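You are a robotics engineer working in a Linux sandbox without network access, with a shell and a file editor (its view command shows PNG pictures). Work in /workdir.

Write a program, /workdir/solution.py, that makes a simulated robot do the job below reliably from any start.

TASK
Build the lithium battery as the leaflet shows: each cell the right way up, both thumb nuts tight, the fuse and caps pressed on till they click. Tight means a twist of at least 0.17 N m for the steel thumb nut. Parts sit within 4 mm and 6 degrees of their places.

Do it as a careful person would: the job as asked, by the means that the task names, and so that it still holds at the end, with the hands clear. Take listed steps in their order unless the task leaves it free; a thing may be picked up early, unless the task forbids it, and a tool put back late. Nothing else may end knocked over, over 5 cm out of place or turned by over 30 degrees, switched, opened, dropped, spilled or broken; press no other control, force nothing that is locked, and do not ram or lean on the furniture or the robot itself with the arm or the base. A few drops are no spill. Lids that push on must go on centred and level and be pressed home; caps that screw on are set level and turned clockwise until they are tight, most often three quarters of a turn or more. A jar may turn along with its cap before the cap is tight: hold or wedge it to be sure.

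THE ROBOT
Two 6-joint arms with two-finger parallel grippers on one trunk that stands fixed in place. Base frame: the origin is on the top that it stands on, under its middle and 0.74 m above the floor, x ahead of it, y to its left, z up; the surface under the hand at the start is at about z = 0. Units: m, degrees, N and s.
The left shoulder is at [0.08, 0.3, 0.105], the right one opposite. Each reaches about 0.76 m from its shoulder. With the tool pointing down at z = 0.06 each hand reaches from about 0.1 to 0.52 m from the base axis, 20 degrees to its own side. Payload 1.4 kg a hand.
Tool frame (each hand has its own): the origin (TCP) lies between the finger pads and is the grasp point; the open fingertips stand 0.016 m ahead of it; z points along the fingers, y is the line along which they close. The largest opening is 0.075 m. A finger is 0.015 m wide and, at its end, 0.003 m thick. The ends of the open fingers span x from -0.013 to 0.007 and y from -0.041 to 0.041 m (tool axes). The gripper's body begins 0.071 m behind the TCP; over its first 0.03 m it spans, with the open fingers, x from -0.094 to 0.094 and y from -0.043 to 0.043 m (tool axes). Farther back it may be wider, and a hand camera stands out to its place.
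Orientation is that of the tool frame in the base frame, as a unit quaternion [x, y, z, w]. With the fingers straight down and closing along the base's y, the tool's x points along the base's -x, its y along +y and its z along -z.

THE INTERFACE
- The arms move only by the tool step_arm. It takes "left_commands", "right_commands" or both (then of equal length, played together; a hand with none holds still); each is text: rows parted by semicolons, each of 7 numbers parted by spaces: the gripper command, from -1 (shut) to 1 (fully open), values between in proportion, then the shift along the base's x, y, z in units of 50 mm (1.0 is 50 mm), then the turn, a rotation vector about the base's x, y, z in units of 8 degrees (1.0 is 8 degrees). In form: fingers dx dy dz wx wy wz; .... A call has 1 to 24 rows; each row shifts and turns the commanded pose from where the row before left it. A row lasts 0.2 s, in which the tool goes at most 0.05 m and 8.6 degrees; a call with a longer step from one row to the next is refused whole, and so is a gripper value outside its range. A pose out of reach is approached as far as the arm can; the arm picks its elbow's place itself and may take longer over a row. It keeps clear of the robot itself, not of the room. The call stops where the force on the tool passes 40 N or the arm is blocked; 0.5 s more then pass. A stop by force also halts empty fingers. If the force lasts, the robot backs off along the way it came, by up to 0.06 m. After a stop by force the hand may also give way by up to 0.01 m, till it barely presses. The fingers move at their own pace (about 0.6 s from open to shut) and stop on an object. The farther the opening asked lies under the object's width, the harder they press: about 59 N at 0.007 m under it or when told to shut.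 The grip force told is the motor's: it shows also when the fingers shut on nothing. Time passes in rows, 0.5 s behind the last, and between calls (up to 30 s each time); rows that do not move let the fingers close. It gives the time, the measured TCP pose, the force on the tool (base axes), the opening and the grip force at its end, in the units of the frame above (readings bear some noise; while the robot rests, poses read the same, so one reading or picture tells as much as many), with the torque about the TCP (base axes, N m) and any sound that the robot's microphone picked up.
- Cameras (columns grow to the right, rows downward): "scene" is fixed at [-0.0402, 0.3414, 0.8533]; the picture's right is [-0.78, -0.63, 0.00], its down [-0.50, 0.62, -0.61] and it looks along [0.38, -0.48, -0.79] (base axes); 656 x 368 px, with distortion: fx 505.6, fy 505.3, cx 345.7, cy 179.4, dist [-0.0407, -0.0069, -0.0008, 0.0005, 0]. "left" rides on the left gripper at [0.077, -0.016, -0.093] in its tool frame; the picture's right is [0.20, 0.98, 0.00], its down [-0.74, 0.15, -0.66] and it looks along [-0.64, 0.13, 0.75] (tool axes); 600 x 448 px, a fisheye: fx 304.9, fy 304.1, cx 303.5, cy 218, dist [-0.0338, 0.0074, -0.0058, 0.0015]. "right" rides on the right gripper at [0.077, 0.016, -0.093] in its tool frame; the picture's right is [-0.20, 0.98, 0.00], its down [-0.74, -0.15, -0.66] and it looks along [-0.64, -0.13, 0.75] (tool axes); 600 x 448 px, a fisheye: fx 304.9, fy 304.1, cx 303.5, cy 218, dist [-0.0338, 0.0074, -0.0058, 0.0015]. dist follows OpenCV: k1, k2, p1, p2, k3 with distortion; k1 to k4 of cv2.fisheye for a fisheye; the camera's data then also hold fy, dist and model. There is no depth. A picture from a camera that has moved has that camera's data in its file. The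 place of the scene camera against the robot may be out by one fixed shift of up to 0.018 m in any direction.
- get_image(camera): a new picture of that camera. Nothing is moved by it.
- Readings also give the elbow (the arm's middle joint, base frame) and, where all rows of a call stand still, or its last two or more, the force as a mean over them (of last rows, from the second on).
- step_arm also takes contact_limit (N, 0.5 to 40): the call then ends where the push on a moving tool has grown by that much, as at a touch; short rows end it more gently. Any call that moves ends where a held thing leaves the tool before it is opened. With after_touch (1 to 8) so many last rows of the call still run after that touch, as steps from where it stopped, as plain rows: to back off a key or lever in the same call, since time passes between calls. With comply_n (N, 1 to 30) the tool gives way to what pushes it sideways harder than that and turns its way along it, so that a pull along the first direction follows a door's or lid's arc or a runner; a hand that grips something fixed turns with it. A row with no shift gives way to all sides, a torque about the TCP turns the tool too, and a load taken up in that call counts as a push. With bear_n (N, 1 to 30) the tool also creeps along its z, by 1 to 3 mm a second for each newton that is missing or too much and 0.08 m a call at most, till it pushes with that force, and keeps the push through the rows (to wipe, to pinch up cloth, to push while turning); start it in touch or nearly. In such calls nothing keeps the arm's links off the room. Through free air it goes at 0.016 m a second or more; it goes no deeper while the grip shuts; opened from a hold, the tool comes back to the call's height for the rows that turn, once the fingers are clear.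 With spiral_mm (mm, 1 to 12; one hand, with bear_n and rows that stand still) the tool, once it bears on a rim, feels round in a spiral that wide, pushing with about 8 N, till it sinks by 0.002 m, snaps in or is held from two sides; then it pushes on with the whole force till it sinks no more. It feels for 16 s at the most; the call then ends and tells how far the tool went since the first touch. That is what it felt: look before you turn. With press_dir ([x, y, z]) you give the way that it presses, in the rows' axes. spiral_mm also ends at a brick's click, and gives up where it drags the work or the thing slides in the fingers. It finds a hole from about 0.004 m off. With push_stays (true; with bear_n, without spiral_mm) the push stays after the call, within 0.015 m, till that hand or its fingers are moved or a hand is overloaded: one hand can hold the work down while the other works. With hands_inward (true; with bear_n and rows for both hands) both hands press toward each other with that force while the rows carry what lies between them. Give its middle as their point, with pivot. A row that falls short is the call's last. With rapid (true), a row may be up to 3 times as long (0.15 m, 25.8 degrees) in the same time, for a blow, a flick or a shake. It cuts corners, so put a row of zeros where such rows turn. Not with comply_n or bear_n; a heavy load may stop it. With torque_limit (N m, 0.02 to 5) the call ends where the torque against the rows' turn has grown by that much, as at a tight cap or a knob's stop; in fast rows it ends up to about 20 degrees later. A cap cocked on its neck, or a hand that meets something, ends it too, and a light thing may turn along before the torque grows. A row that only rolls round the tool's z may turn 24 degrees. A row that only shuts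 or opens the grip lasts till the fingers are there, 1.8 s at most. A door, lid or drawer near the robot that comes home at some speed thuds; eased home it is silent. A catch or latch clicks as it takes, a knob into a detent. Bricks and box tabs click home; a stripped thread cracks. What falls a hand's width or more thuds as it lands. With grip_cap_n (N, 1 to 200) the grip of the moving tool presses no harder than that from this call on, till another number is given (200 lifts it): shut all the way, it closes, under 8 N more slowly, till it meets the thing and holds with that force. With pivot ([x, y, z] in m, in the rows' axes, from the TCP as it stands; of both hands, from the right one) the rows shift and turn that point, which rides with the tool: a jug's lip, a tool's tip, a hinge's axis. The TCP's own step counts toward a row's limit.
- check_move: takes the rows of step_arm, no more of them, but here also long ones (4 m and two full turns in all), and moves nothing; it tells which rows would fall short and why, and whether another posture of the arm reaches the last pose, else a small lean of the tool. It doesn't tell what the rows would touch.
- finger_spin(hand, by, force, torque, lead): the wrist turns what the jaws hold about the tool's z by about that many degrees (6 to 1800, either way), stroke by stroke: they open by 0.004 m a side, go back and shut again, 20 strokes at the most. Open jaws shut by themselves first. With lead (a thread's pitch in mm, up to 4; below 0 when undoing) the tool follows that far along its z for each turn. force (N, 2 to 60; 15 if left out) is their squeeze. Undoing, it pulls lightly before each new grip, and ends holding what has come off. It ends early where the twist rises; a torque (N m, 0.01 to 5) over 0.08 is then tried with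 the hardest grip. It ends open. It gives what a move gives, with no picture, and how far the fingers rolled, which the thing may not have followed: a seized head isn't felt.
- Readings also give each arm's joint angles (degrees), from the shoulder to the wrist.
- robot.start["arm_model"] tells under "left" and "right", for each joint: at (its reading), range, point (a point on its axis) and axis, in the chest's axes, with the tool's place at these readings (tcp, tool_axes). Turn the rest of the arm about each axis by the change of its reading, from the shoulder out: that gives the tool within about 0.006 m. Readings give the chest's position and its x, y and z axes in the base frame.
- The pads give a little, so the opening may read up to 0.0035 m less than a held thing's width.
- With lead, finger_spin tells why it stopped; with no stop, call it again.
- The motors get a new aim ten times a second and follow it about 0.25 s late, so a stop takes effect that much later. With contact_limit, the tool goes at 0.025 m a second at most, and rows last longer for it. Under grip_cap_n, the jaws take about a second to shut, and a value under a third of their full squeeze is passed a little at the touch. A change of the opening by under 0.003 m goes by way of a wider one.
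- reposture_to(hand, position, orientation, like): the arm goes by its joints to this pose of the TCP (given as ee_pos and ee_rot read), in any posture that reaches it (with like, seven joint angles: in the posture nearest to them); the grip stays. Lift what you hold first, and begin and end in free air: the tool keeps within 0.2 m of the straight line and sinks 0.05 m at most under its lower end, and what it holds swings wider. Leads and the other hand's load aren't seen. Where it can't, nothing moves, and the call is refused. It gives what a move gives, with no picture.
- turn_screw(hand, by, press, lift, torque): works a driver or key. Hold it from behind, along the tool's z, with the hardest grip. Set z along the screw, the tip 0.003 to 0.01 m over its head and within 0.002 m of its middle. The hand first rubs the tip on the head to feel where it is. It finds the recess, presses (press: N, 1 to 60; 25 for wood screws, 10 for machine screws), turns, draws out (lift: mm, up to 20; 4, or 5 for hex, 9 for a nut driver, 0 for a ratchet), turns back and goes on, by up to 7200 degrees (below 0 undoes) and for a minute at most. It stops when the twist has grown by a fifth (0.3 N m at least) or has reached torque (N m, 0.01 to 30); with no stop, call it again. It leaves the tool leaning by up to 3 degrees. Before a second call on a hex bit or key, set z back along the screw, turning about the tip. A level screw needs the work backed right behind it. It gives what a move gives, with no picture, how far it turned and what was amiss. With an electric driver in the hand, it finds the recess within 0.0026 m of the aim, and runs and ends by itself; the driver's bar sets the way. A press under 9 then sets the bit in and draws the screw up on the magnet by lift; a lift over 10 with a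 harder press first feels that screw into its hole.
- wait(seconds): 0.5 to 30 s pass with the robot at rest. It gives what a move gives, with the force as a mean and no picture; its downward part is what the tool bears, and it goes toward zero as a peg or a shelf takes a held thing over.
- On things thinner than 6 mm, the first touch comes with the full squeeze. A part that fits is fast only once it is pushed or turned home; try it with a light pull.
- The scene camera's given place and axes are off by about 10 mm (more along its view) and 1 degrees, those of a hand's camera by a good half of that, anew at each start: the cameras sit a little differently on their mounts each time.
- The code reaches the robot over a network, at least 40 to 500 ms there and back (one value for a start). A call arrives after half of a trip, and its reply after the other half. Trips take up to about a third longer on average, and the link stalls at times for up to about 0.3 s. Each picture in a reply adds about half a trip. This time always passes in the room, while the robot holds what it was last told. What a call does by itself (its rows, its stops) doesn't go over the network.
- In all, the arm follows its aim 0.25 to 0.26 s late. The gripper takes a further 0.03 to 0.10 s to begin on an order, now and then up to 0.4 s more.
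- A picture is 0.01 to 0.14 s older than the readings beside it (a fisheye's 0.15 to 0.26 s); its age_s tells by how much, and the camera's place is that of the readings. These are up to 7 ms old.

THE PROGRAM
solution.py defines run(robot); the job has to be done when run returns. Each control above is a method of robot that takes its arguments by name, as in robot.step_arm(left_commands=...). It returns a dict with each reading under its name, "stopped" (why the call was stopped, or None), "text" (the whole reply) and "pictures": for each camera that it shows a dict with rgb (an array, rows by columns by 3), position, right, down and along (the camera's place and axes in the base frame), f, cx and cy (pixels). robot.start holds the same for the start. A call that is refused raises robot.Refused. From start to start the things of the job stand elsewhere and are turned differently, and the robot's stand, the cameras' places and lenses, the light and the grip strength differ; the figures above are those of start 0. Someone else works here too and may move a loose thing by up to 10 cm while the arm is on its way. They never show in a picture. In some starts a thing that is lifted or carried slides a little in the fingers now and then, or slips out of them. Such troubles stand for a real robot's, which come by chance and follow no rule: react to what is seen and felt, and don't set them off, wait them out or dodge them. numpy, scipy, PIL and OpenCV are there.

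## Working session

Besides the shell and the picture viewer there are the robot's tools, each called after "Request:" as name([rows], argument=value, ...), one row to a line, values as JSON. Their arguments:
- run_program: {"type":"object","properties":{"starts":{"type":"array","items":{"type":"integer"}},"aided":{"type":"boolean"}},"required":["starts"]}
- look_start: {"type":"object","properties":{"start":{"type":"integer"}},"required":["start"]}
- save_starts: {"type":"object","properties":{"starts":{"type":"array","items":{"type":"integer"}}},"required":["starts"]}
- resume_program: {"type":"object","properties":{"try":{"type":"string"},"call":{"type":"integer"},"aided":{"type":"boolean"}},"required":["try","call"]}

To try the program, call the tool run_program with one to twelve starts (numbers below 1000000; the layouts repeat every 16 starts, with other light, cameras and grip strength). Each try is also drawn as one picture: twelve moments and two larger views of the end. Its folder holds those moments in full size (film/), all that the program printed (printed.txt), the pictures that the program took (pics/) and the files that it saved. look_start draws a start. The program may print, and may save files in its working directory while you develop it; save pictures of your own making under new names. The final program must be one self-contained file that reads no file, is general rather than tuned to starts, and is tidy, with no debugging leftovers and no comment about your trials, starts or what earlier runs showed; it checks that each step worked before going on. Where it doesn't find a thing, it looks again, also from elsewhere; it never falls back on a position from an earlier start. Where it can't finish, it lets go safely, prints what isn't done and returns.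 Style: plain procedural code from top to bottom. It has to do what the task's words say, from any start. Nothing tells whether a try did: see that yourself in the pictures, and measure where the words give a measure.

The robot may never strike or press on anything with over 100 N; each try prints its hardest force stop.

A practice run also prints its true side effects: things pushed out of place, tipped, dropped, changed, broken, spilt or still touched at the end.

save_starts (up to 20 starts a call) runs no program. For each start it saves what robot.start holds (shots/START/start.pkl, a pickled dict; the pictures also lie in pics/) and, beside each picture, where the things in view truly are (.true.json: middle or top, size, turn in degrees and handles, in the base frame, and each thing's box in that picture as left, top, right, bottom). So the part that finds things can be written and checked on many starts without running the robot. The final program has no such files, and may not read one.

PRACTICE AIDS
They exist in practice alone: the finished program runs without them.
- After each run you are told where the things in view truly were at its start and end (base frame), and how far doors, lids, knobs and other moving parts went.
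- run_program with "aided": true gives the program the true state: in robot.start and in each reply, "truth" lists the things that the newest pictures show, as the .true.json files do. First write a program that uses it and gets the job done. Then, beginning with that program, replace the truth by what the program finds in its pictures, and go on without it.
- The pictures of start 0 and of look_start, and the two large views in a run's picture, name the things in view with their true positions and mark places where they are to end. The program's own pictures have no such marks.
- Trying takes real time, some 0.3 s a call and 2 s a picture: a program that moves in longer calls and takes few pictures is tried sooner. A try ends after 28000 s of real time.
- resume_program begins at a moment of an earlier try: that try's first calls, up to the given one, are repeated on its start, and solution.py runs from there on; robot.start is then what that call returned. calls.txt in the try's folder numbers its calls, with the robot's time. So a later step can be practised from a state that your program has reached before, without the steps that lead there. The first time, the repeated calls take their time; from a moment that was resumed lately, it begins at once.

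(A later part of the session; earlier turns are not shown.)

```bash
cd /workdir; cat src/1_geometry.py src/2_shapes.py src/3_vision.py
```

```text
"""Builds the lithium battery of the leaflet.

Every part is found by fitting its shape to the edges in a hand camera's picture. The same fit
tells how a part sits in the fingers and where its seat is, so that each part is steered in by
sight and then checked. Lengths are in mm and angles in radians; a pose is a 4 x 4 matrix.
"""
import itertools

import cv2
import numpy as np
from numpy.linalg import inv, norm
from scipy.optimize import least_squares
from scipy.spatial import ConvexHull
from scipy.spatial.transform import Rotation

DEG = np.pi / 180


# ---------------------------------------------------------------- poses

def twist(values):
    """The pose with the shift values[:3] and the rotation vector values[3:]."""
    pose = np.eye(4)
    pose[:3, :3] = cv2.Rodrigues(np.array(values[3:], float))[0]
    pose[:3, 3] = values[:3]
    return pose


def untwist(pose):
    axis = (pose - pose.T)[[2, 0, 1], [1, 2, 0]]
    return np.concatenate([pose[:3, 3], axis * np.arctan2(norm(axis), pose.trace() - 2) / (norm(axis) + 1e-15)])


def at(x=0.0, y=0.0, z=0.0, yaw=0.0):
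    return twist([x, y, z, 0, 0, yaw])


def turn(x=0.0, y=0.0, z=0.0):
    return twist([0, 0, 0, x, y, z])


def carry(pose, points):
    return np.asarray(points, float) @ pose[:3, :3].T + pose[:3, 3]


def yaw_of(pose):
    return np.arctan2(pose[1, 0], pose[0, 0])


def apart(first, second):
    """The level distance between two poses."""
    return norm(first[:2, 3] - second[:2, 3])


# ---------------------------------------------------------------- arms

SIDE = {'left': 1, 'right': -1}
UPPER_ARM, FOREARM, WRIST, HAND, CRANK, FOREARM_BEND = 264.0, 252.2, 74.0, 166.3, 44.0, 13.76 * DEG
LOWEST = np.array([-148, -88, 20, -88, -88, -118]) * DEG
HIGHEST = np.array([148, 118, 175, 88, 88, 118]) * DEG
DOWN = turn(y=np.pi)
OPEN = 75.0
GIVEN_MOUNT = {'right': twist([77.5, 16.1, -93.5, -29.51 * DEG, -36.21 * DEG, 96.79 * DEG])}
GIVEN_MOUNT['left'] = np.diag([1, -1, 1, 1]) @ GIVEN_MOUNT['right'] @ np.diag([-1, 1, 1, 1])

# For each arm: its calibration, its last command and reading, and what it holds.
ARMS = {}


def foot(arm):
    return np.array([60.0, 300.0 * SIDE[arm], 105.0])


def forward(arm, joints):
    """The tool's pose at six joint angles."""
    pose = at(*foot(arm), joints[0]) @ twist([20, 0, 0, 0, joints[1], 0])
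    pose = pose @ twist([0, 0, UPPER_ARM, 0, joints[2] - FOREARM_BEND, 0])
    pose = pose @ twist([0, 0, FOREARM, 0, joints[3] + FOREARM_BEND, 0])
    return pose @ twist([0, 0, WRIST, joints[4], 0, 0]) @ turn(z=joints[5]) @ at(CRANK, 0, HAND)


def inverse(arm, pose):
    """The joint angles for a tool pose; out of reach, those of the stretched arm."""
    wrist = carry(pose, [-CRANK, 0, -HAND]) - foot(arm)
    swing = np.arctan2(wrist[1], wrist[0])
    axes = turn(z=-swing)[:3, :3] @ pose[:3, :3]
    pitch = np.arctan2(axes[0, 2], axes[2, 2]) % (2 * np.pi)
    out = np.hypot(wrist[0], wrist[1]) - 20 - WRIST * np.sin(pitch)
    up = wrist[2] - WRIST * np.cos(pitch)
    elbow = np.arccos(np.clip((out ** 2 + up ** 2 - UPPER_ARM ** 2 - FOREARM ** 2) / (2 * UPPER_ARM * FOREARM), -1, 1))
    shoulder = np.arctan2(out, up) - np.arctan2(FOREARM * np.sin(elbow), UPPER_ARM + FOREARM * np.cos(elbow))
    elbow += FOREARM_BEND
    return np.array([swing, shoulder, elbow, pitch - shoulder - elbow,
                     -np.arcsin(np.clip(axes[1, 2], -1, 1)), np.arctan2(axes[1, 0], axes[1, 1])])


def joint_errors(errors, joints):
    """True minus read joint angles: a fixed offset each, and the sag under the arm's weight."""
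    wrist = 0.14 * np.sin(joints[1:4].sum())
    elbow = wrist + 0.48 * np.sin(joints[1] + joints[2] - FOREARM_BEND)
    shoulder = elbow + 0.79 * np.sin(joints[1])
    return errors[:6] + [0, errors[6] * shoulder, errors[7] * elbow, 0, 0, 0]


def tool_at(arm, joints):
    """Where the tool truly is when the joints read so."""
    return forward(arm, joints + joint_errors(ARMS[arm]['errors'], joints))


def joints_for(arm, pose):
    """What the joints read when the tool truly has this pose."""
    joints = inverse(arm, pose)
    return joints - joint_errors(ARMS[arm]['errors'], joints)


def leeway(joints):
    return min((joints - LOWEST).min(), (HIGHEST - joints).min())


# ---------------------------------------------------------------- shapes
# A part is a list of upright prisms (round?, x, y, width, depth, bottom, top, colour); a prism
# without colour is a hole. X runs from the battery's plus end to its minus end and Y from its
# marked side to its back.

def block(x, y, width, depth, bottom, top, colour=None):
    return False, x, y, width, depth, bottom, top, colour


def disc(x, y, radius, bottom, top, colour=None):
    return True, x, y, 2 * radius, 2 * radius, bottom, top, colour


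def cell(upper, lower):
    return [disc(0, 0, 16, 61.7, 69.5, upper), disc(0, 0, 16, 8.6, 61.7, 'teal'), disc(0, 0, 16, 0.5, 8.6, lower),
            disc(0, 0, 7, 69.5, 70, 'steel')]


def terminal(colour):
    return [block(0, 0, 22, 62, 0, 2.4, 'orange'), disc(0, -12, 6.95, 2.4, 24.8, colour), disc(0, -12, 3.85, 24.8, 37.6, 'steel')]


def cap(colour):
    return [disc(0, 0, 10.35, 0.4, 16.1, colour), disc(0, 0, 8.65, 16.1, 17.9, colour)]


COLOURS = ('unseen', 'black', 'bench', 'grey', 'teal', 'green', 'red', 'orange', 'yellow', 'steel')
COLUMNS, ROWS, RODS = (-54, -18, 18, 54), (-22, 22), (-86, 86)
SHAPES = {
    'holder': [block(0, 0, 194.1, 94.7, 0, 26, 'black')] + [disc(x, 0, 3, 26, 113, 'steel') for x in RODS]
              + [disc(x, y, 16.55, 6, 26) for x in COLUMNS for y in ROWS],
    'plus cell': cell('red', 'black'),
    'minus cell': cell('black', 'red'),
    'frame': [block(0, 0, 195.3, 95.5, 0, 9, 'orange'), block(0, 0, 60, 64, 0, 9), block(-54, 0, 24, 64, 0, 9),
              block(54, 0, 24, 64, 0, 9)] + [disc(x, 0, 4, 0, 9) for x in RODS],
    'red link': terminal('red'),
    'black link': terminal('black'),
    'wide link': [block(0, 0, 58, 62, 0, 2.4, 'orange'), block(0, 0, 40, 26, 2.4, 4, 'green'),
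                  block(0, 0, 27.5, 15.5, 4, 16.6, 'black')],
    'cover': [block(0, 0, 195.5, 95.6, 0, 14.7, 'grey'), block(0, 23.7, 51.3, 11.8, 14.7, 30.4, 'grey'),
              block(0, -20, 27.7, 22.6, 14.7, 22.6, 'black'), block(0, -20, 23.2, 18.2, 14.7, 22.6)]
             + [disc(x, -12, 9.45, 0, 14.7) for x in (-54, 54)] + [disc(x, 0, 3.95, 0, 14.7) for x in RODS],
    'nut': [disc(0, 0, 11.7, 5.3, 17, 'steel'), disc(0, 0, 3.75, 0, 17)],
    'fuse': [block(0, 0, 21.5, 16.5, 1.5, 27, 'yellow'), block(0, 0, 18.4, 12.2, 27, 27.1, 'grey')],
    'red cap': cap('red'),
    'black cap': cap('black'),
}
# The turn about its upright axis after which a part looks the same; 0 for a round part.
PERIOD = dict.fromkeys(SHAPES, 0.0)
PERIOD.update(dict.fromkeys(['holder', 'frame', 'wide link', 'fuse'], np.pi))
PERIOD.update(dict.fromkeys(['red link', 'black link', 'cover'], 2 * np.pi))
# A finger's sections along the tool's z: (z, least x, greatest x, thickness).
FINGER = ((16, -6.5, 7.3, 2.6), (-13, -26.6, 8.5, 6.8), (-48, -50.5, 9.5, 20.3), (-71, -66, 10, 26))
PALM, CAMERA, WRIST_BODY = block(-42, 0, 104, 112, -110, -58), block(45, 0, 118, 72, -128, -86), block(-44, 0, 70, 70, -230, -110)


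def line(start, end, step=3.5):
    """Samples along an edge: rows of a point and the edge's direction."""
    start, span = np.array(start, float), np.subtract(end, start)
    count = max(2, round(norm(span) / step))
    shares = 0.03 + 0.94 * (np.arange(count) + 0.5) / count
    return np.hstack([start + shares[:, None] * span, np.tile(span / norm(span), (count, 1))])


def corners(prism, z):
    is_round, x, y, width, depth = prism[:5]
    if is_round:
        angles = np.arange(16) * np.pi / 8
        return np.c_[x + width / 2 * np.cos(angles), y + width / 2 * np.sin(angles), np.full(16, z)]
    return np.array([[x + i * width / 2, y + j * depth / 2, z] for i, j in ((-1, -1), (1, -1), (1, 1), (-1, 1))])


def outline(prism, z):
    is_round, x, y, width, depth = prism[:5]
    if is_round:
        angles = np.linspace(0, 2 * np.pi, int(12 + width / 2), endpoint=False)
        cos, sin = np.cos(angles), np.sin(angles)
        return np.c_[x + width / 2 * cos, y + width / 2 * sin, z + 0 * cos, -sin, cos, 0 * cos]
    points = corners(prism, z)
    return np.vstack([line(points[i - 1], points[i], 1.8 + width / 80) for i in range(4)])


def level_edges(shape):
    """The outlines of the tops and, where the colour changes there, of the bottoms; the thin rods show neither."""
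    edges = []
    for prism in (prism for prism in shape if prism[3] > 6):
        edges.append(outline(prism, prism[6]))
        if prism[7] and not any(other[6:] == (prism[5], prism[7]) for other in shape):
            edges.append(outline(prism, prism[5]))
    return np.vstack(edges)


def upright_edges(shape, eye):
    """The corners of the blocks and the contours of the discs, as seen from the eye."""
    edges = []
    for prism in shape:
        is_round, x, y, width, _, bottom, top, colour = prism
        if not colour or top - bottom < 5:
            continue
        feet = corners(prism, 0)
        if is_round:
            aside = np.arccos(min(1.0, width / 2 / np.hypot(eye[0] - x, eye[1] - y)))
            angles = np.arctan2(eye[1] - y, eye[0] - x) + np.array([-aside, aside])
            feet = np.c_[x + width / 2 * np.cos(angles), y + width / 2 * np.sin(angles), [0, 0]]
        edges += [line(point + [0, 0, bottom + 1], point + [0, 0, top - 1]) for point in feet]
    return np.vstack(edges)


def finger_edges():
    edges = []
    for side, (near, far) in itertools.product((-1, 1), zip(FINGER[:2], FINGER[1:3])):
        edges.append(line(*[(high, side * (OPEN / 2 + thick), z) for z, _, high, thick in (near, far)], 2.5))
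        edges.append(line(*[(low, side * OPEN / 2, z) for z, low, _, _ in (near, far)], 2.5))
        if near is FINGER[0]:
            edges.append(line((near[1], side * OPEN / 2, near[0]), (near[2], side * OPEN / 2, near[0]), 1.5))
    return np.vstack(edges)


def level_grid(xs, ys, z):
    return np.stack(np.broadcast_arrays(xs[:, None], ys[None, :], z), axis=-1)


def gap(prism, points):
    """How far the points lie outside the prism's outline, seen from above."""
    offsets = np.abs(points[..., :2] - prism[1:3])
    if prism[0]:
        return norm(offsets, axis=-1) - prism[3] / 2
    return (offsets - np.divide(prism[3:5], 2)).max(axis=-1)


def on_top(shape, prism, points):
    """Which points lie on the bare top of one of a shape's prisms."""
    return np.all([gap(prism, points) < -0.5]
                  + [gap(other, points) > 0.5 for other in shape if other is not prism and other[5] <= prism[6] <= other[6]
                     and (not other[7] or other[6] > prism[6])], axis=0)


def skin(shape):
    """Points on a shape's tops and sides, the same drawn in a little from the contours, and their colours."""
    points, inner, colours = [], [], []
    for prism in (prism for prism in shape if prism[7]):
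        _, x, y, width, depth, bottom, top, colour = prism
        step = 2 + width / 100
        grid = level_grid(x + np.arange(1 - width / 2, width / 2, step), y + np.arange(1 - depth / 2, depth / 2, step), top)
        sides = [outline(prism, z)[:, :3] for z in np.linspace(bottom + 1, top - 1, int((top - bottom) / 3.5) + 1)]
        points.append(np.vstack([grid[on_top(shape, prism, grid)]] + sides * (top - bottom > 3)))
        inner.append(points[-1] - (points[-1] - [x, y, 0]) * [3 / width, 3 / depth, 0])
        colours += [COLOURS.index(colour)] * len(points[-1])
    return np.vstack(points), np.vstack(inner), np.array(colours)


def faces(points):
    """The planes (normal, offset) that bound the points' convex hull."""
    return np.unique(ConvexHull(points).equations.round(5), axis=0)


def prism_faces(prism):
    return faces(np.vstack([corners(prism, prism[5]), corners(prism, prism[6])]))


def finger_faces(side, near, far):
    return faces([(x, side * y, z) for z, low, high, thick in (near, far) for x in (low, high) for y in (0, thick)])


EDGES = {kind: level_edges(shape) for kind, shape in SHAPES.items()}
EDGES['plus cell'] = EDGES['minus cell'] = np.vstack([outline(disc(0, 0, radius, z, z), z) for radius, z in (
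    (15.8, 0.8), (16, 8.6), (16, 61.7), (15.5, 69.8), (6.85, 70))])
SKINS = {kind: skin(shape) for kind, shape in SHAPES.items()}
SOLIDS = {kind: [prism_faces(prism) for prism in shape if prism[7]] for kind, shape in SHAPES.items()}
SOLIDS['plus cell'] = SOLIDS['minus cell'] = [prism_faces(disc(0, 0, 16, 0.5, 69.8))]
SOLIDS['frame'] = ([prism_faces(block(0, y, 195.3, 15.8, 0, 9)) for y in (-39.9, 39.9)]
                   + [prism_faces(block(side * x, 0, width, 70, 0, 9)) for side in (-1, 1) for x, width in ((36, 12), (81.8, 31.6))])
FINGER_SOLIDS = [(side, finger_faces(side, near, far)) for side in (-1, 1) for near, far in zip(FINGER, FINGER[1:])]
BODY_SOLIDS = [prism_faces(prism) for prism in (PALM, WRIST_BODY, CAMERA)]
FINGER_EDGES = finger_edges()


def solids_of(kind, pose):
    back = inv(pose)
    return [planes @ back for planes in SOLIDS[kind]]


def hand_solids(tool, opening):
    """The fingers, the palm, the wrist and, last, the camera."""
    back = inv(tool)
    fingers = [planes @ at(y=-side * opening / 2) for side, planes in FINGER_SOLIDS]
    return [planes @ back for planes in fingers + BODY_SOLIDS]


def entry(planes, eye, points, grown=0.0):
    """The share of the way from the eye to each point at which a solid is met; inf for a miss."""
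    height = planes[:, :3] @ eye + planes[:, 3] - grown
    slope = (points - eye) @ planes[:, :3].T
    share = -height / np.where(np.abs(slope) < 1e-9, 1e-9, slope)
    enters = np.where(slope < -1e-9, share, 0).max(axis=1)
    leaves = np.where(slope < -1e-9, np.inf, share).min(axis=1)
    return np.where(enters < leaves, enters, np.inf)


def hidden(solids, eye, points, grown):
    return np.any([entry(planes, eye, points, grown) < 1 for planes in solids] + [np.zeros(len(points))], axis=0)


# ---------------------------------------------------------------- pictures

# Hues as (log red / green, log blue / green) against the bench's wood, which evens out the light.
HUES = (('bench', 0, 0), ('bench', 0.08, -0.15), ('bench', -0.08, 0.12), ('grey', -0.42, 0.78), ('grey', -0.28, 0.48),
        ('teal', -1.3, 0.62), ('teal', -2.2, 0.72), ('green', -1.2, -0.05), ('green', -2.1, -0.3),
        ('red', 0.8, 0.6), ('red', 1.3, 0.15), ('red', 2.1, 0.3), ('orange', 0.32, -0.22), ('orange', 0.7, -0.8),
        ('orange', 0.95, -1.8), ('yellow', -0.05, -0.8), ('yellow', 0.1, -1.9))
HUE_STEPS = np.arange(-3, 3, 0.04)
HUE_CHART = np.array([COLOURS.index(hue[0]) for hue in HUES], np.uint8)[
    np.argmin([np.hypot(HUE_STEPS[:, None] - red, HUE_STEPS - blue) for _, red, blue in HUES], axis=0)]
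# How well a seen colour fits an expected one: sheen makes black look grey, and steel mirrors the bench.
ALSO_SEEN_AS = {('black', 'grey'): 0.45, ('grey', 'black'): 0.3, ('steel', 'grey'): 1, ('steel', 'black'): 0.4,
                ('steel', 'bench'): 0.45}
LIKENESS = np.array([[ALSO_SEEN_AS.get((wanted, seen), wanted == seen) for seen in COLOURS] for wanted in COLOURS], np.float32)
BENCH = (80, 560), (-640, 360)


def project(view, points):
    """The pixels at which points of the base frame are seen."""
    local = carry(inv(view['tool'] @ view['mount']), points)
    radius = np.hypot(local[..., 0], local[..., 1]) + 1e-9
    angle = np.arctan2(radius, local[..., 2])
    bent = angle * np.polyval([*view['dist'][::-1], 1], np.minimum(angle, 1.3) ** 2)
    return local[..., :2] * (bent / radius)[..., None] * view['focal'] + view['centre']


def eye_of(view):
    return (view['tool'] @ view['mount'])[:3, 3]


def in_picture(view, pixels):
    size = view['light'].shape[1::-1]
    return np.all((pixels > 4) & (pixels < np.subtract(size, 5)), axis=-1) & (norm(pixels - view['centre'], axis=-1) < 298)


def in_sight(view, points, grown=1.0):
    """Which points lie in the picture and not behind the hand."""
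    hand = hand_solids(view['tool'], view['opening'])[:-2]
    return in_picture(view, project(view, points)) & ~hidden(hand, eye_of(view), points, grown)


def sample(image, pixels, mode=cv2.INTER_LINEAR):
    return cv2.remap(image, np.atleast_2d(pixels[..., 0]).astype(np.float32),
                     np.atleast_2d(pixels[..., 1]).astype(np.float32), mode, borderMode=cv2.BORDER_REPLICATE)


def make_view(arm, picture, opening):
    given = np.eye(4)
    given[:3] = np.array([picture['right'], picture['down'], picture['along'], np.multiply(picture['position'], 1000)]).T
    joints = inverse(arm, given @ inv(GIVEN_MOUNT[arm]))
    light = cv2.GaussianBlur((picture['rgb'].astype(np.float32) / 255 + 0.01) ** 2.2, (0, 0), 0.6)
    return {'arm': arm, 'joints': joints, 'tool': tool_at(arm, joints), 'mount': ARMS[arm]['mount'],
            'opening': opening, 'light': light, 'dist': picture['dist'],
            'focal': np.array([picture['f'], picture['fy']]), 'centre': np.array([picture['cx'], picture['cy']])}


def colours_of(view):
    """The picture as numbers of COLOURS."""
    if 'colours' not in view:
        points = level_grid(np.arange(*BENCH[0], 6), np.arange(*BENCH[1], 6), 0).reshape(-1, 3)
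        seen = np.log(sample(view['light'], project(view, points[in_sight(view, points, 5)]))[0])
        warm = seen[(np.abs(seen[:, 0] - seen[:, 1] - 0.46) < 0.35) & (np.abs(seen[:, 2] - seen[:, 1] + 0.77) < 0.3)]
        if len(warm) > 100:
            ARMS[view['arm']]['wood'] = np.exp(np.median(warm, axis=0))
        logs = np.log(view['light'] / ARMS[view['arm']]['wood'] + [0.007, 0.01, 0.022])
        steps = np.clip((logs[..., ::2] - logs[..., 1:2] + 3) / 0.04, 0, len(HUE_STEPS) - 1).astype(int)
        colours = HUE_CHART[steps[..., 0], steps[..., 1]]
        dark = np.where(colours == COLOURS.index('grey'), logs[..., 1] < -0.9, logs.max(axis=2) < -2.3)
        colours[dark] = COLOURS.index('black')
        view['colours'] = colours * open_pixels(view)
    return view['colours']


def open_pixels(view):
    """Which pixels show the room rather than the hand or the lens's rim."""
    height, width = view['light'].shape[:2]
    pixels = level_grid(np.arange(1.5, width, 4), np.arange(1.5, height, 4), 0)[..., :2].reshape(-1, 2)
    flat = cv2.fisheye.undistortPoints(((pixels - view['centre']) / view['focal'])[:, None], np.eye(3), np.array(view['dist']))
    points = carry(view['tool'] @ view['mount'], 200 * np.c_[flat[:, 0], np.ones(len(flat))])
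    coarse = in_sight(view, points, 1.5).reshape(width // 4, height // 4).T
    return coarse.repeat(4, axis=0).repeat(4, axis=1)


def colours_at(view, points):
    return sample(colours_of(view), project(view, points), cv2.INTER_NEAREST)


# ---------------------------------------------------------------- fitting shapes to edges

def nearest_edges(view, pixels, normals, reach):
    """How far along its normal the likeliest edge lies from each pixel, and how clear it is (0 to 1)."""
    steps = np.arange(-reach - 1, reach + 1.01, 0.25)
    across = pixels[:, None] + steps[:, None] * normals[:, None]
    along = normals[:, None, ::-1] * [-1, 1]
    profile = sum(sample(view['light'], across + k * along, cv2.INTER_CUBIC) for k in (-1, 0, 1)) / 3
    slope = norm(profile[:, 4:] - profile[:, :-4], axis=2)
    contrast = slope * 0.4 / np.sqrt(np.maximum(profile[:, 2:-2].mean(axis=2), 0) + 0.01)
    peaks = (slope[:, 1:-1] >= slope[:, :-2]) & (slope[:, 1:-1] > slope[:, 2:])
    merit = peaks * np.minimum(contrast, 0.05 + 0.2 * contrast)[:, 1:-1] * np.exp(-(steps[3:-3] / reach) ** 2)
    rows, best = np.arange(len(pixels)), merit.argmax(axis=1) + 1
    before, peak, after = (slope[rows, best + k] for k in (-1, 0, 1))
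    offsets = steps[best + 2] + 0.25 * np.clip(0.5 * (before - after) / (before - 2 * peak + after - 1e-9), -1, 1)
    return offsets, np.clip(contrast[rows, best] / 0.03 - 0.25, 0, 1) * (merit.max(axis=1) > 0)


def visible_edges(view, kind, pose, others, riders=()):
    """The edges, in its own frame, that the camera sees of a shape and of the parts (kind, pose on it) that it bears."""
    if kind == 'fingers':
        return FINGER_EDGES
    eye, edges, solids = eye_of(view), [], []
    for piece, within in [(kind, np.eye(4)), *riders]:
        own = np.vstack([EDGES[piece], upright_edges(SHAPES[piece], carry(inv(pose @ within), eye))])
        edges.append(np.hstack([carry(within, own[:, :3]), own[:, 3:] @ within[:3, :3].T]))
        solids += solids_of(piece, within)
    edges = np.vstack(edges)
    edges = edges[~hidden(solids, carry(inv(pose), eye), edges[:, :3], -0.4)]
    points = carry(pose, edges[:, :3])
    return edges[in_sight(view, points) & ~hidden(others, eye, points, 0.8)]


def fit(view, kind, pose, spread, others=(), reaches=(7, 4, 2.5, 1.5), axes=None, riders=()):
    """Moves a shape onto the picture's edges, by about the spread (along and about its own or the given axes).

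    Returns the pose, the share of its visible edges that the picture shows, and their number.
    """
    axes = pose if axes is None else axes
    change, stiffness, within = np.zeros(6), 1 / np.square(spread), inv(axes) @ pose
    for reach in reaches:
        now = axes @ twist(change) @ within
        edges = visible_edges(view, kind, now, others, riders)
        if len(edges) < 10:
            return pose, 0.0, 0
        pixels = project(view, carry(now, edges[:, :3]))
        tangents = project(view, carry(now, edges[:, :3] + 0.1 * edges[:, 3:])) - pixels
        normals = tangents[:, ::-1] * [1, -1] / (norm(tangents, axis=1)[:, None] + 1e-9)
        offsets, clear = nearest_edges(view, pixels, normals, reach)
        nudged = np.array([carry(axes @ twist(change + 1e-4 * unit) @ within, edges[:, :3]) for unit in np.eye(6)])
        slopes = ((project(view, nudged) - pixels) * normals).sum(axis=2) / 1e-4
        step = np.zeros(6)
        for width in np.array([1.0, 0.5, 0.3, 0.2, 0.2]) * reach:
            weighted = slopes * clear / (1 + ((offsets - step @ slopes) / width) ** 2) ** 2 / 0.5 ** 2
            step = np.linalg.solve(weighted @ slopes.T + np.diag(stiffness), weighted @ offsets - stiffness * change)
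        change += step
    support = np.mean(np.sqrt(clear) * np.exp(-((offsets - step @ slopes) / 0.8) ** 2))
    return axes @ twist(change) @ within, support, len(edges)


def colour_match(view, kind, pose, others=()):
    """How well the picture has the part's colours where it should (0 to 1), and how much of the part it shows."""
    points, inner, colours = (values[::1 + len(values) // 500] for values in SKINS[kind])
    facing = ~hidden(SOLIDS[kind], carry(inv(pose), eye_of(view)), points, -0.4)
    points, colours = carry(pose, inner[facing]), colours[facing]
    seen = colours_at(view, points)[0]
    shown = (seen > 0) & ~hidden(others, eye_of(view), points, 0)
    if shown.sum() < 10:
        return 0.0, 0.0
    counts = np.bincount(colours[shown])
    matches = np.bincount(colours[shown], LIKENESS[colours, seen][shown]) / np.maximum(counts, 1)
    return np.exp(np.average(np.log(0.1 + 0.9 * matches), weights=np.sqrt(counts))), shown.mean()


# ---------------------------------------------------------------- finding parts

def evidence(views, prism, xs, ys, height):
    """Maps from -1 to 1: that a place lies on the prism's top, and that it lies beside the prism."""
    likeness = LIKENESS[COLOURS.index(prism[7])]
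    on, beside, count = np.zeros((3, len(xs), len(ys)), np.float32)
    for view in views:
        top, bottom = (colours_at(view, level_grid(xs, ys, height + z)) for z in (prism[6], prism[5]))
        weight = (top > 0) / (1 + np.hypot(xs[:, None] - eye_of(view)[0], ys - eye_of(view)[1]) / 150) ** 2
        on += weight * (2 * likeness[top] - 1)
        beside += weight * np.where((likeness[top] == 1) & (likeness[bottom] == 1), -1, 1)
        count += weight
    return on / (count + 0.01), beside / (count + 0.01)


def guesses(views, kind, area, count, height=0):
    """The likeliest poses of a part that stands at this height, by the colours of its tops."""
    shape = SHAPES[kind]
    size = np.hypot(*shape[0][3:5]) / 2 + 6
    step = 1.2 + size / 30
    edge = int(size / step)
    xs, ys = (np.arange(low - size, high + size, step) for low, high in area)
    offsets = step * np.arange(-edge, edge + 1)
    yaws = np.arange(0, PERIOD[kind] + 1e-6, 2.5 * step / size)
    scores, total = np.zeros((len(yaws), len(xs), len(ys)), np.float32), 0
    for prism in shape:
        if not prism[7] or prism[3] < size / 2 - 7 or not on_top(shape, prism, level_grid(offsets, offsets, 0)).any():
            continue
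        on, beside = evidence(views, prism, xs, ys, height)
        total += prism[3]
        for score, yaw in zip(scores, yaws):
            local = carry(turn(z=-yaw), level_grid(offsets, offsets, 0))
            top, outside = on_top(shape, prism, local), gap(prism, local)
            ring = (outside > 1) & (outside < 3 + 2 * step)
            for hole in (other for other in shape if not other[7] and other[5] == 0):
                ring |= (gap(hole, local) < -1) & (outside < 0)
            score += prism[3] * (cv2.filter2D(on, -1, top / max(top.sum(), 1)) + cv2.filter2D(beside, -1, ring / ring.sum()))
    best = scores.max(axis=0)[edge:-edge, edge:-edge] / total
    peaks = np.argwhere((best >= cv2.dilate(best, np.ones((7, 7)))) & (best > 0.7))
    return [at(xs[i], ys[j], height, yaws[scores[:, i, j].argmax()])
            for i, j in peaks[np.argsort(-best[tuple(peaks.T)])][:count] + edge]


def around(pose, radius):
    return [(centre - radius, centre + radius) for centre in pose[:2, 3]]
```

```bash
cd /workdir; cat src/4_calib.py src/5_find.py src/6_motion.py
```

```text
# ---------------------------------------------------------------- calibration

LANDMARKS = ('holder', 'frame', 'cover')
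ERROR_SPREAD = np.array([1.5, 1.5, 2, 2.5, 2.5, 2.5, 0.7, 0.7]) * DEG
MOUNT_SPREAD = np.array([5, 5, 5, 0.4 * DEG, 0.4 * DEG, 0.4 * DEG])
LOOSE = np.array([20, 20, 20, 4 * DEG, 4 * DEG, 10 * DEG])


def fit_mount(view):
    """Where the camera sits on the hand, from the open fingers' outline; None if that isn't seen."""
    camera, given = view['tool'] @ view['mount'], GIVEN_MOUNT[view['arm']]
    starts = [camera @ inv(given) @ at(*shift) for shift in itertools.product((-9, -3, 3, 9), repeat=3)]
    tool, support, _ = max((fit(view, 'fingers', start, MOUNT_SPREAD) for start in starts), key=lambda found: found[1])
    tool, support, _ = fit(view, 'fingers', camera @ inv(given) @ at(*(given @ inv(camera) @ tool)[:3, 3]), MOUNT_SPREAD, (), (4, 2, 1.5))
    return inv(tool) @ camera if support > 0.58 else None


def sight_landmarks(view, earlier):
    """The poses of the big parts as the camera sees them, whatever the errors of the arm."""
    sightings = {}
    for kind in LANDMARKS:
        known = [other['tool'] @ other['mount'] @ other['sightings'][kind] for other in earlier if kind in other['sightings']]
        area = around(known[-1], 60) if known else BENCH
        starts = [pose @ at(yaw=yaw) for pose in guesses([view], kind, area, 3) for yaw in (0, np.pi)[:1 + (kind == 'cover')]]
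        fits = [fit(view, kind, start, LOOSE, (), (14, 10, 7, 4, 2.5, 1.5)) for start in starts]
        pose, support, count = max(fits, key=lambda found: found[1], default=(None, 0, 0))
        if support > 0.55 and count > 0.4 * len(EDGES[kind]) and colour_match(view, kind, pose)[0] > 0.6:
            sightings[kind] = inv(view['tool'] @ view['mount']) @ pose
    return sightings


def like(pose, model, period):
    """Of the poses in which a part looks the same, the one that is turned most like the model."""
    off = yaw_of(inv(pose) @ model)
    return pose @ at(yaw=period * round(off / period) if period else off)


def calibrate(views):
    """Fits the joints' errors and the cameras' mounts so that all views agree on the big parts."""
    marks = {}
    for view in views:
        for kind, seen in view['sightings'].items():
            pose = view['tool'] @ view['mount'] @ seen
            marks.setdefault(kind, [pose[0, 3], pose[1, 3], yaw_of(pose)])

    def misfits(values):
        for arm, own in zip(SIDE, values[:28].reshape(2, 14)):
            ARMS[arm].update(errors=own[:8] * ERROR_SPREAD, mount=GIVEN_MOUNT[arm] @ twist(own[8:] * MOUNT_SPREAD))
        places = dict(zip(marks, np.reshape(list(marks.values()), (-1, 3)) + values[28:].reshape(-1, 3) * [1, 1, DEG]))
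        rows = []
        for view in views:
            view.update(tool=tool_at(view['arm'], view['joints']), mount=ARMS[view['arm']]['mount'])
            if view['fitted mount'] is not None:
                rows.append(untwist(view['mount'] @ inv(view['fitted mount'])) / [0.5, 0.5, 0.5, 0.01, 0.01, 0.01])
            for kind, seen in view['sightings'].items():
                x, y, yaw = places[kind]
                pose = like(view['tool'] @ view['mount'] @ seen, at(x, y, 0, yaw), PERIOD[kind])
                rows.append(untwist(at(yaw=-yaw) @ at(-x, -y) @ pose) / [1, 1, 1, 0.006, 0.006, 0.005])
        rows = np.ravel(rows)
        return np.concatenate([values[:28], rows / (1 + (rows / 3) ** 2) ** 0.25])

    return misfits(least_squares(misfits, np.zeros(28 + 3 * len(marks)), max_nfev=8).x)


# ---------------------------------------------------------------- the parts on the bench

# Every part that has been found: its kind, its pose, and the seat it has been put into, if any.
PARTS = []
NEEDED = {'holder': 1, 'cover': 1, 'frame': 1, 'plus cell': 4, 'minus cell': 4, 'wide link': 1, 'red link': 1,
          'black link': 1, 'fuse': 1, 'red cap': 1, 'nut': 2, 'black cap': 1}
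STANDING = np.array([8, 8, 1, 0.4 * DEG, 0.4 * DEG, 8 * DEG])
SURE, VERY_SURE = 0.25, 0.4


def solids_but(*left_out):
    return [planes for part in PARTS if not any(part is other for other in left_out)
            for planes in solids_of(part['kind'], part['pose'])]


def overlaps(kind, pose, parts):
    points = carry(pose, SKINS[kind][0])
    return any((gap(SHAPES[part['kind']][0], carry(inv(part['pose']), points)) < -3).any() for part in parts)


def judge(views, kind, pose, others):
    """Fits a guess in the views that show it best. Returns the pose and how sure it is (0 to 1)."""
    worth = [colour_match(view, kind, pose, others)[1] ** 2 / norm(eye_of(view) - pose[:3, 3]) ** 2 for view in views]
    results = []
    for index in np.argsort(worth)[:-4:-1]:
        fitted, support, _ = fit(views[index], kind, pose, STANDING, others, (6, 4, 2.5, 1.5))
        match, shown = colour_match(views[index], kind, fitted, others)
        if shown > 0.35:
            results.append((fitted, support * match, worth[index]))
    if not results:
        return pose, 0.0
    return (max(results, key=lambda result: result[1] * result[2])[0],
            np.average([result[1] for result in results], weights=[result[2] for result in results]))


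def candidates(views, kind, area, count, known):
    """Poses of parts of this kind other than the known ones, the surest first."""
    others = [planes for part in known for planes in solids_of(part['kind'], part['pose'])]
    found = []
    for guess in guesses(views, kind, area, count):
        if not overlaps(kind, guess, known):
            turned = [guess, guess @ at(yaw=np.pi)][:1 + (PERIOD[kind] > np.pi)]
            found.append(max((judge(views, kind, pose, others) for pose in turned), key=lambda result: result[1]))
    return sorted(found, key=lambda result: -result[1])


def missing(kind):
    return NEEDED[kind] - sum(part['kind'] == kind for part in PARTS)


def forget(part):
    PARTS[:] = [other for other in PARTS if other is not part]


def find_parts(views, kinds, area, least=SURE):
    """Adds to PARTS the parts of these kinds that are still missing."""
    found = [(sure, kind, pose) for kind in kinds if missing(kind)
             for pose, sure in candidates(views, kind, area, NEEDED[kind] + 6, PARTS)]
    for sure, kind, pose in sorted(found, key=lambda entry: -entry[0]):
        if sure > least and missing(kind) and not overlaps(kind, pose, PARTS):
            PARTS.append({'kind': kind, 'pose': pose, 'seat': None})


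def part_of(kind):
    return next(part for part in PARTS if part['kind'] == kind)


def marks_shown(views, pose):
    """Above zero where the holder's red plus marks are seen as this pose expects them, below where they lack."""
    marks = carry(pose, [[[x + dx, -47.5, 13 + dz] for dx in (-3, 0, 3) for dz in (-3, 0, 3)] for x in COLUMNS[::2]])
    votes = 0
    for view in views:
        towards = eye_of(view) - marks.mean(axis=(0, 1))
        facing = -towards @ pose[:3, 1] / norm(towards)
        for mark, seen in zip(marks, colours_at(view, marks)):
            if facing > 0.3 and seen.all() and not hidden(solids_but(part_of('holder')), eye_of(view), mark, 2).any():
                votes += facing * (1 if (seen == COLOURS.index('red')).sum() > 1 else -1)
    return votes


# ---------------------------------------------------------------- the room

# The wall on the right, the leaflet ahead and the wiring board on the left, as solids.
ROOM = {}
BARE_BENCH = list(BENCH)
LEAFLET_LEAN, BOARD_HEIGHT = 0.3, 95


def first_run(covered):
    """For each row, the index at which a long covered stretch begins; NaN where there is none."""
    runs = np.lib.stride_tricks.sliding_window_view(covered, 12, axis=1).all(axis=2)
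    return np.where(runs.any(axis=1), runs.argmax(axis=1), np.nan)


def map_room(views):
    """Finds where the bare bench ends around the holder. Returns the area in which parts can lie."""
    x, y = part_of('holder')['pose'][:2, 3]
    xs, ys = np.arange(200, 700, 4), y + np.arange(-560, 561, 4)
    grid = level_grid(xs, ys, 0)
    seen = np.array([colours_at(view, grid) for view in views])
    covered = (seen > 0).any(axis=0) & ~(seen == COLOURS.index('bench')).any(axis=0)
    for part in PARTS:
        covered &= gap(SHAPES[part['kind']][0], carry(inv(part['pose']), grid)) > 3
    middle, near = len(ys) // 2, xs < 480
    wall = y - 4 * np.nanpercentile(first_run(covered[near, middle::-1]), 60)
    board = y + 4 * np.nanmedian(np.append(first_run(covered[near, middle:]), 140))
    feet = 480 + 4 * first_run(covered[~near].T)
    usual = np.nanmedian(feet[np.abs(ys - y) < 150])
    on = (np.abs(feet - usual) < 20) & (ys > wall + 20) & (ys < board - 20)
    line_of_foot = np.polyfit(ys[on], feet[on], 1)
    ends = np.percentile(ys[on], [1, 99]) + [-5, 5]
    ROOM['leaflet'] = faces([(np.polyval(line_of_foot, end) + dx, end, z) for end in ends
                             for dx, z in ((0, 0), (200, 0), (300 * LEAFLET_LEAN, 300))])
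    ROOM['wall'] = np.array([[0, 1, 0, -wall]])
    ROOM['board'] = np.array([[0, -1, 0, board], [0, 0, 1, -BOARD_HEIGHT]])
    return (60, usual + 40), (wall, board)


# ---------------------------------------------------------------- moving an arm
# Friction lets each joint trail its command by a play, to the side it last came from (its heading).
# A joint that is to turn back is therefore first commanded across its play.

PLAY = np.array([0.18, 0.45, 0.4, 0.3, 0.3, 0.28]) * DEG
AT_REST = 0.15 * DEG
SWING = np.array([0.35, 0.55, 0.5, 0.5, 0.5, 0.45]) * DEG
STIFFNESS = np.array([80, 80, 80, 10, 10, 10]) * 1000.0
TREMBLE = (1, -1, 1, -0.8, 0.6, -0.4, 0)
HEARD = []


def listen(reply):
    HEARD.extend(line for line in reply['text'].splitlines() if line.startswith('heard'))
    return reply


def note(reply):
    """Takes in the readings of a reply and its sounds."""
    listen(reply)
    for arm, state in ARMS.items():
        given = at(*np.multiply(reply[arm + '_ee_pos'], 1000))
        given[:3, :3] = Rotation.from_quat(reply[arm + '_ee_rot']).as_matrix()
        state.update(joints=inverse(arm, given), opening=1000 * reply[arm + '_gripper_width'])
    return reply


def tool_of(arm):
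    return tool_at(arm, ARMS[arm]['joints'])


def send(robot, arm, aims, touching=False, **options):
    """Commands the joints through a list of aims, with the fingers as they are told to be.

    In free air the last command is reckoned from the readings; in touch it is remembered.
    """
    state = ARMS[arm]
    poses = [forward(arm, joints) for joints in [state['aim'], *aims]]
    rows = []
    for before, after in zip(poses, poses[1:]):
        step = np.concatenate([(after - before)[:3, 3] / 50, untwist(after @ inv(before))[3:] / (8 * DEG)])
        count = int(max(norm(step[:3]) / 0.9, norm(step[3:]))) + 1
        rows += [' '.join(f'{value:.5f}' for value in [2 * state['told opening'] / OPEN - 1, *step / count])] * count
    for first in range(0, len(rows), 24):
        reply = note(robot.step_arm(**{arm + '_commands': ';'.join(rows[first:first + 24])}, **options))
        if reply['stopped']:
            state['heading'], touching = np.zeros(6), False
            break
    state['aim'] = aims[-1] if touching else state['joints'] + PLAY * state['heading']
    return reply


def follow(robot, arm, path, **options):
    """Moves through a list of joint readings in one go."""
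    state = ARMS[arm]
    last, aims = state['joints'], []
    for joints in path:
        moves = np.abs(joints - last) > AT_REST
        state['heading'] = np.where(moves, np.sign(joints - last), state['heading'])
        last = np.where(moves, joints, last)
        aims.append(joints + PLAY * state['heading'])
    return send(robot, arm, aims, **options)


def quiet_swing(arm, joints):
    """Directions in which all joints can swing together while the fingertips move least."""
    tip = forward(arm, joints) @ at(z=20)
    shifts = np.array([(forward(arm, joints + swing) @ at(z=20) - tip)[:3, 3] for swing in np.diag(SWING)])
    signs = np.array(list(itertools.product((1,), *[(1, -1)] * 5)))
    return signs[norm(signs @ shifts, axis=1).argmin()]


def nudge(robot, arm, goal, push=0, **options):
    """Makes a small move exactly: a dying tremble of all joints keeps them from sticking short of it."""
    state = ARMS[arm]
    joints = joints_for(arm, goal)
    if state['heading'].any() or state['swing'] is None:
        state['swing'] = SWING * quiet_swing(arm, joints)
    state['heading'] = np.zeros(6)
    return send(robot, arm, [joints + push + share * state['swing'] for share in TREMBLE], **options)


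def push_for(arm, point, force, torque=(0, 0, 0)):
    """How far beyond their places the soft joints are commanded to bear on a point with this force and torque."""
    joints = ARMS[arm]['joints']
    tool = tool_at(arm, joints)
    moves = [tool_at(arm, joints + 1e-4 * unit) @ inv(tool) for unit in np.eye(6)]
    return np.array([(carry(move, point) - point) @ force + untwist(move)[3:] @ torque for move in moves]) / 1e-4 / STIFFNESS


def work_down(robot, arm, start, end, point, force, radius=0.0):
    """Lowers a held part with trembling joints and a growing push, circling so that it finds an opening close by.

    Where the arm is stiff it pushes harder, so that the part can follow the push for some millimetres.
    """
    swing = SWING * quiet_swing(arm, joints_for(arm, end))
    push, aims = push_for(arm, point, [0, 0, -force]), []
    give = push @ (push * STIFFNESS) / force
    push *= np.clip(7 / give, 1, 2.2)
    for index, tremble in enumerate([1, -1] * 10 + [0.8, -0.6, 0.4, 0]):
        size = radius * np.clip(min((index - 3) / 6, (21 - index) / 4), 0, 1)
        circle = at(*point) @ at(size * np.cos(0.9 * index), size * np.sin(0.9 * index), 0, size * np.sin(1.5 * index) / 200) @ at(*-point)
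        pose = circle @ start @ twist(untwist(inv(start) @ end) * min(1, index / 6))
        aims.append(joints_for(arm, pose) + push * min(1, index / 19) ** 2 + tremble * swing)
    ARMS[arm]['heading'] = np.zeros(6)
    return send(robot, arm, aims, touching=True)


def miss(pose, goal):
    """How far a pose is from its goal in mm; height and turn count less."""
    turned = untwist(inv(goal) @ pose)[3:]
    return norm(np.concatenate([(pose - goal)[:3, 3] * [1, 1, 0.5], 0.5 * turned / DEG]))


def settle(robot, arm, goal, tolerance=0.8):
    """Nudges the tool onto a pose close by. Returns whether it got there."""
    for _ in range(6):
        if miss(tool_of(arm), goal) < tolerance:
            return True
        nudge(robot, arm, goal)
    return miss(tool_of(arm), goal) < tolerance


def straight(start, goal, step=15):
    """Poses on the straight way from one pose to another, without the first."""
    change = untwist(inv(start) @ goal)
    count = int(max(norm(change[:3]) / step, norm(change[3:]) / (5 * DEG))) + 1
    return [start @ twist(change * (index + 1) / count) for index in range(count)]


def slide(robot, arm, goal, step=15, **options):
    return follow(robot, arm, [joints_for(arm, pose) for pose in straight(tool_of(arm), goal, step)], **options)


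def set_fingers(robot, arm, opening, **options):
    ARMS[arm]['told opening'] = opening
    return send(robot, arm, [ARMS[arm]['aim']] * 3, touching=True, **options)
```

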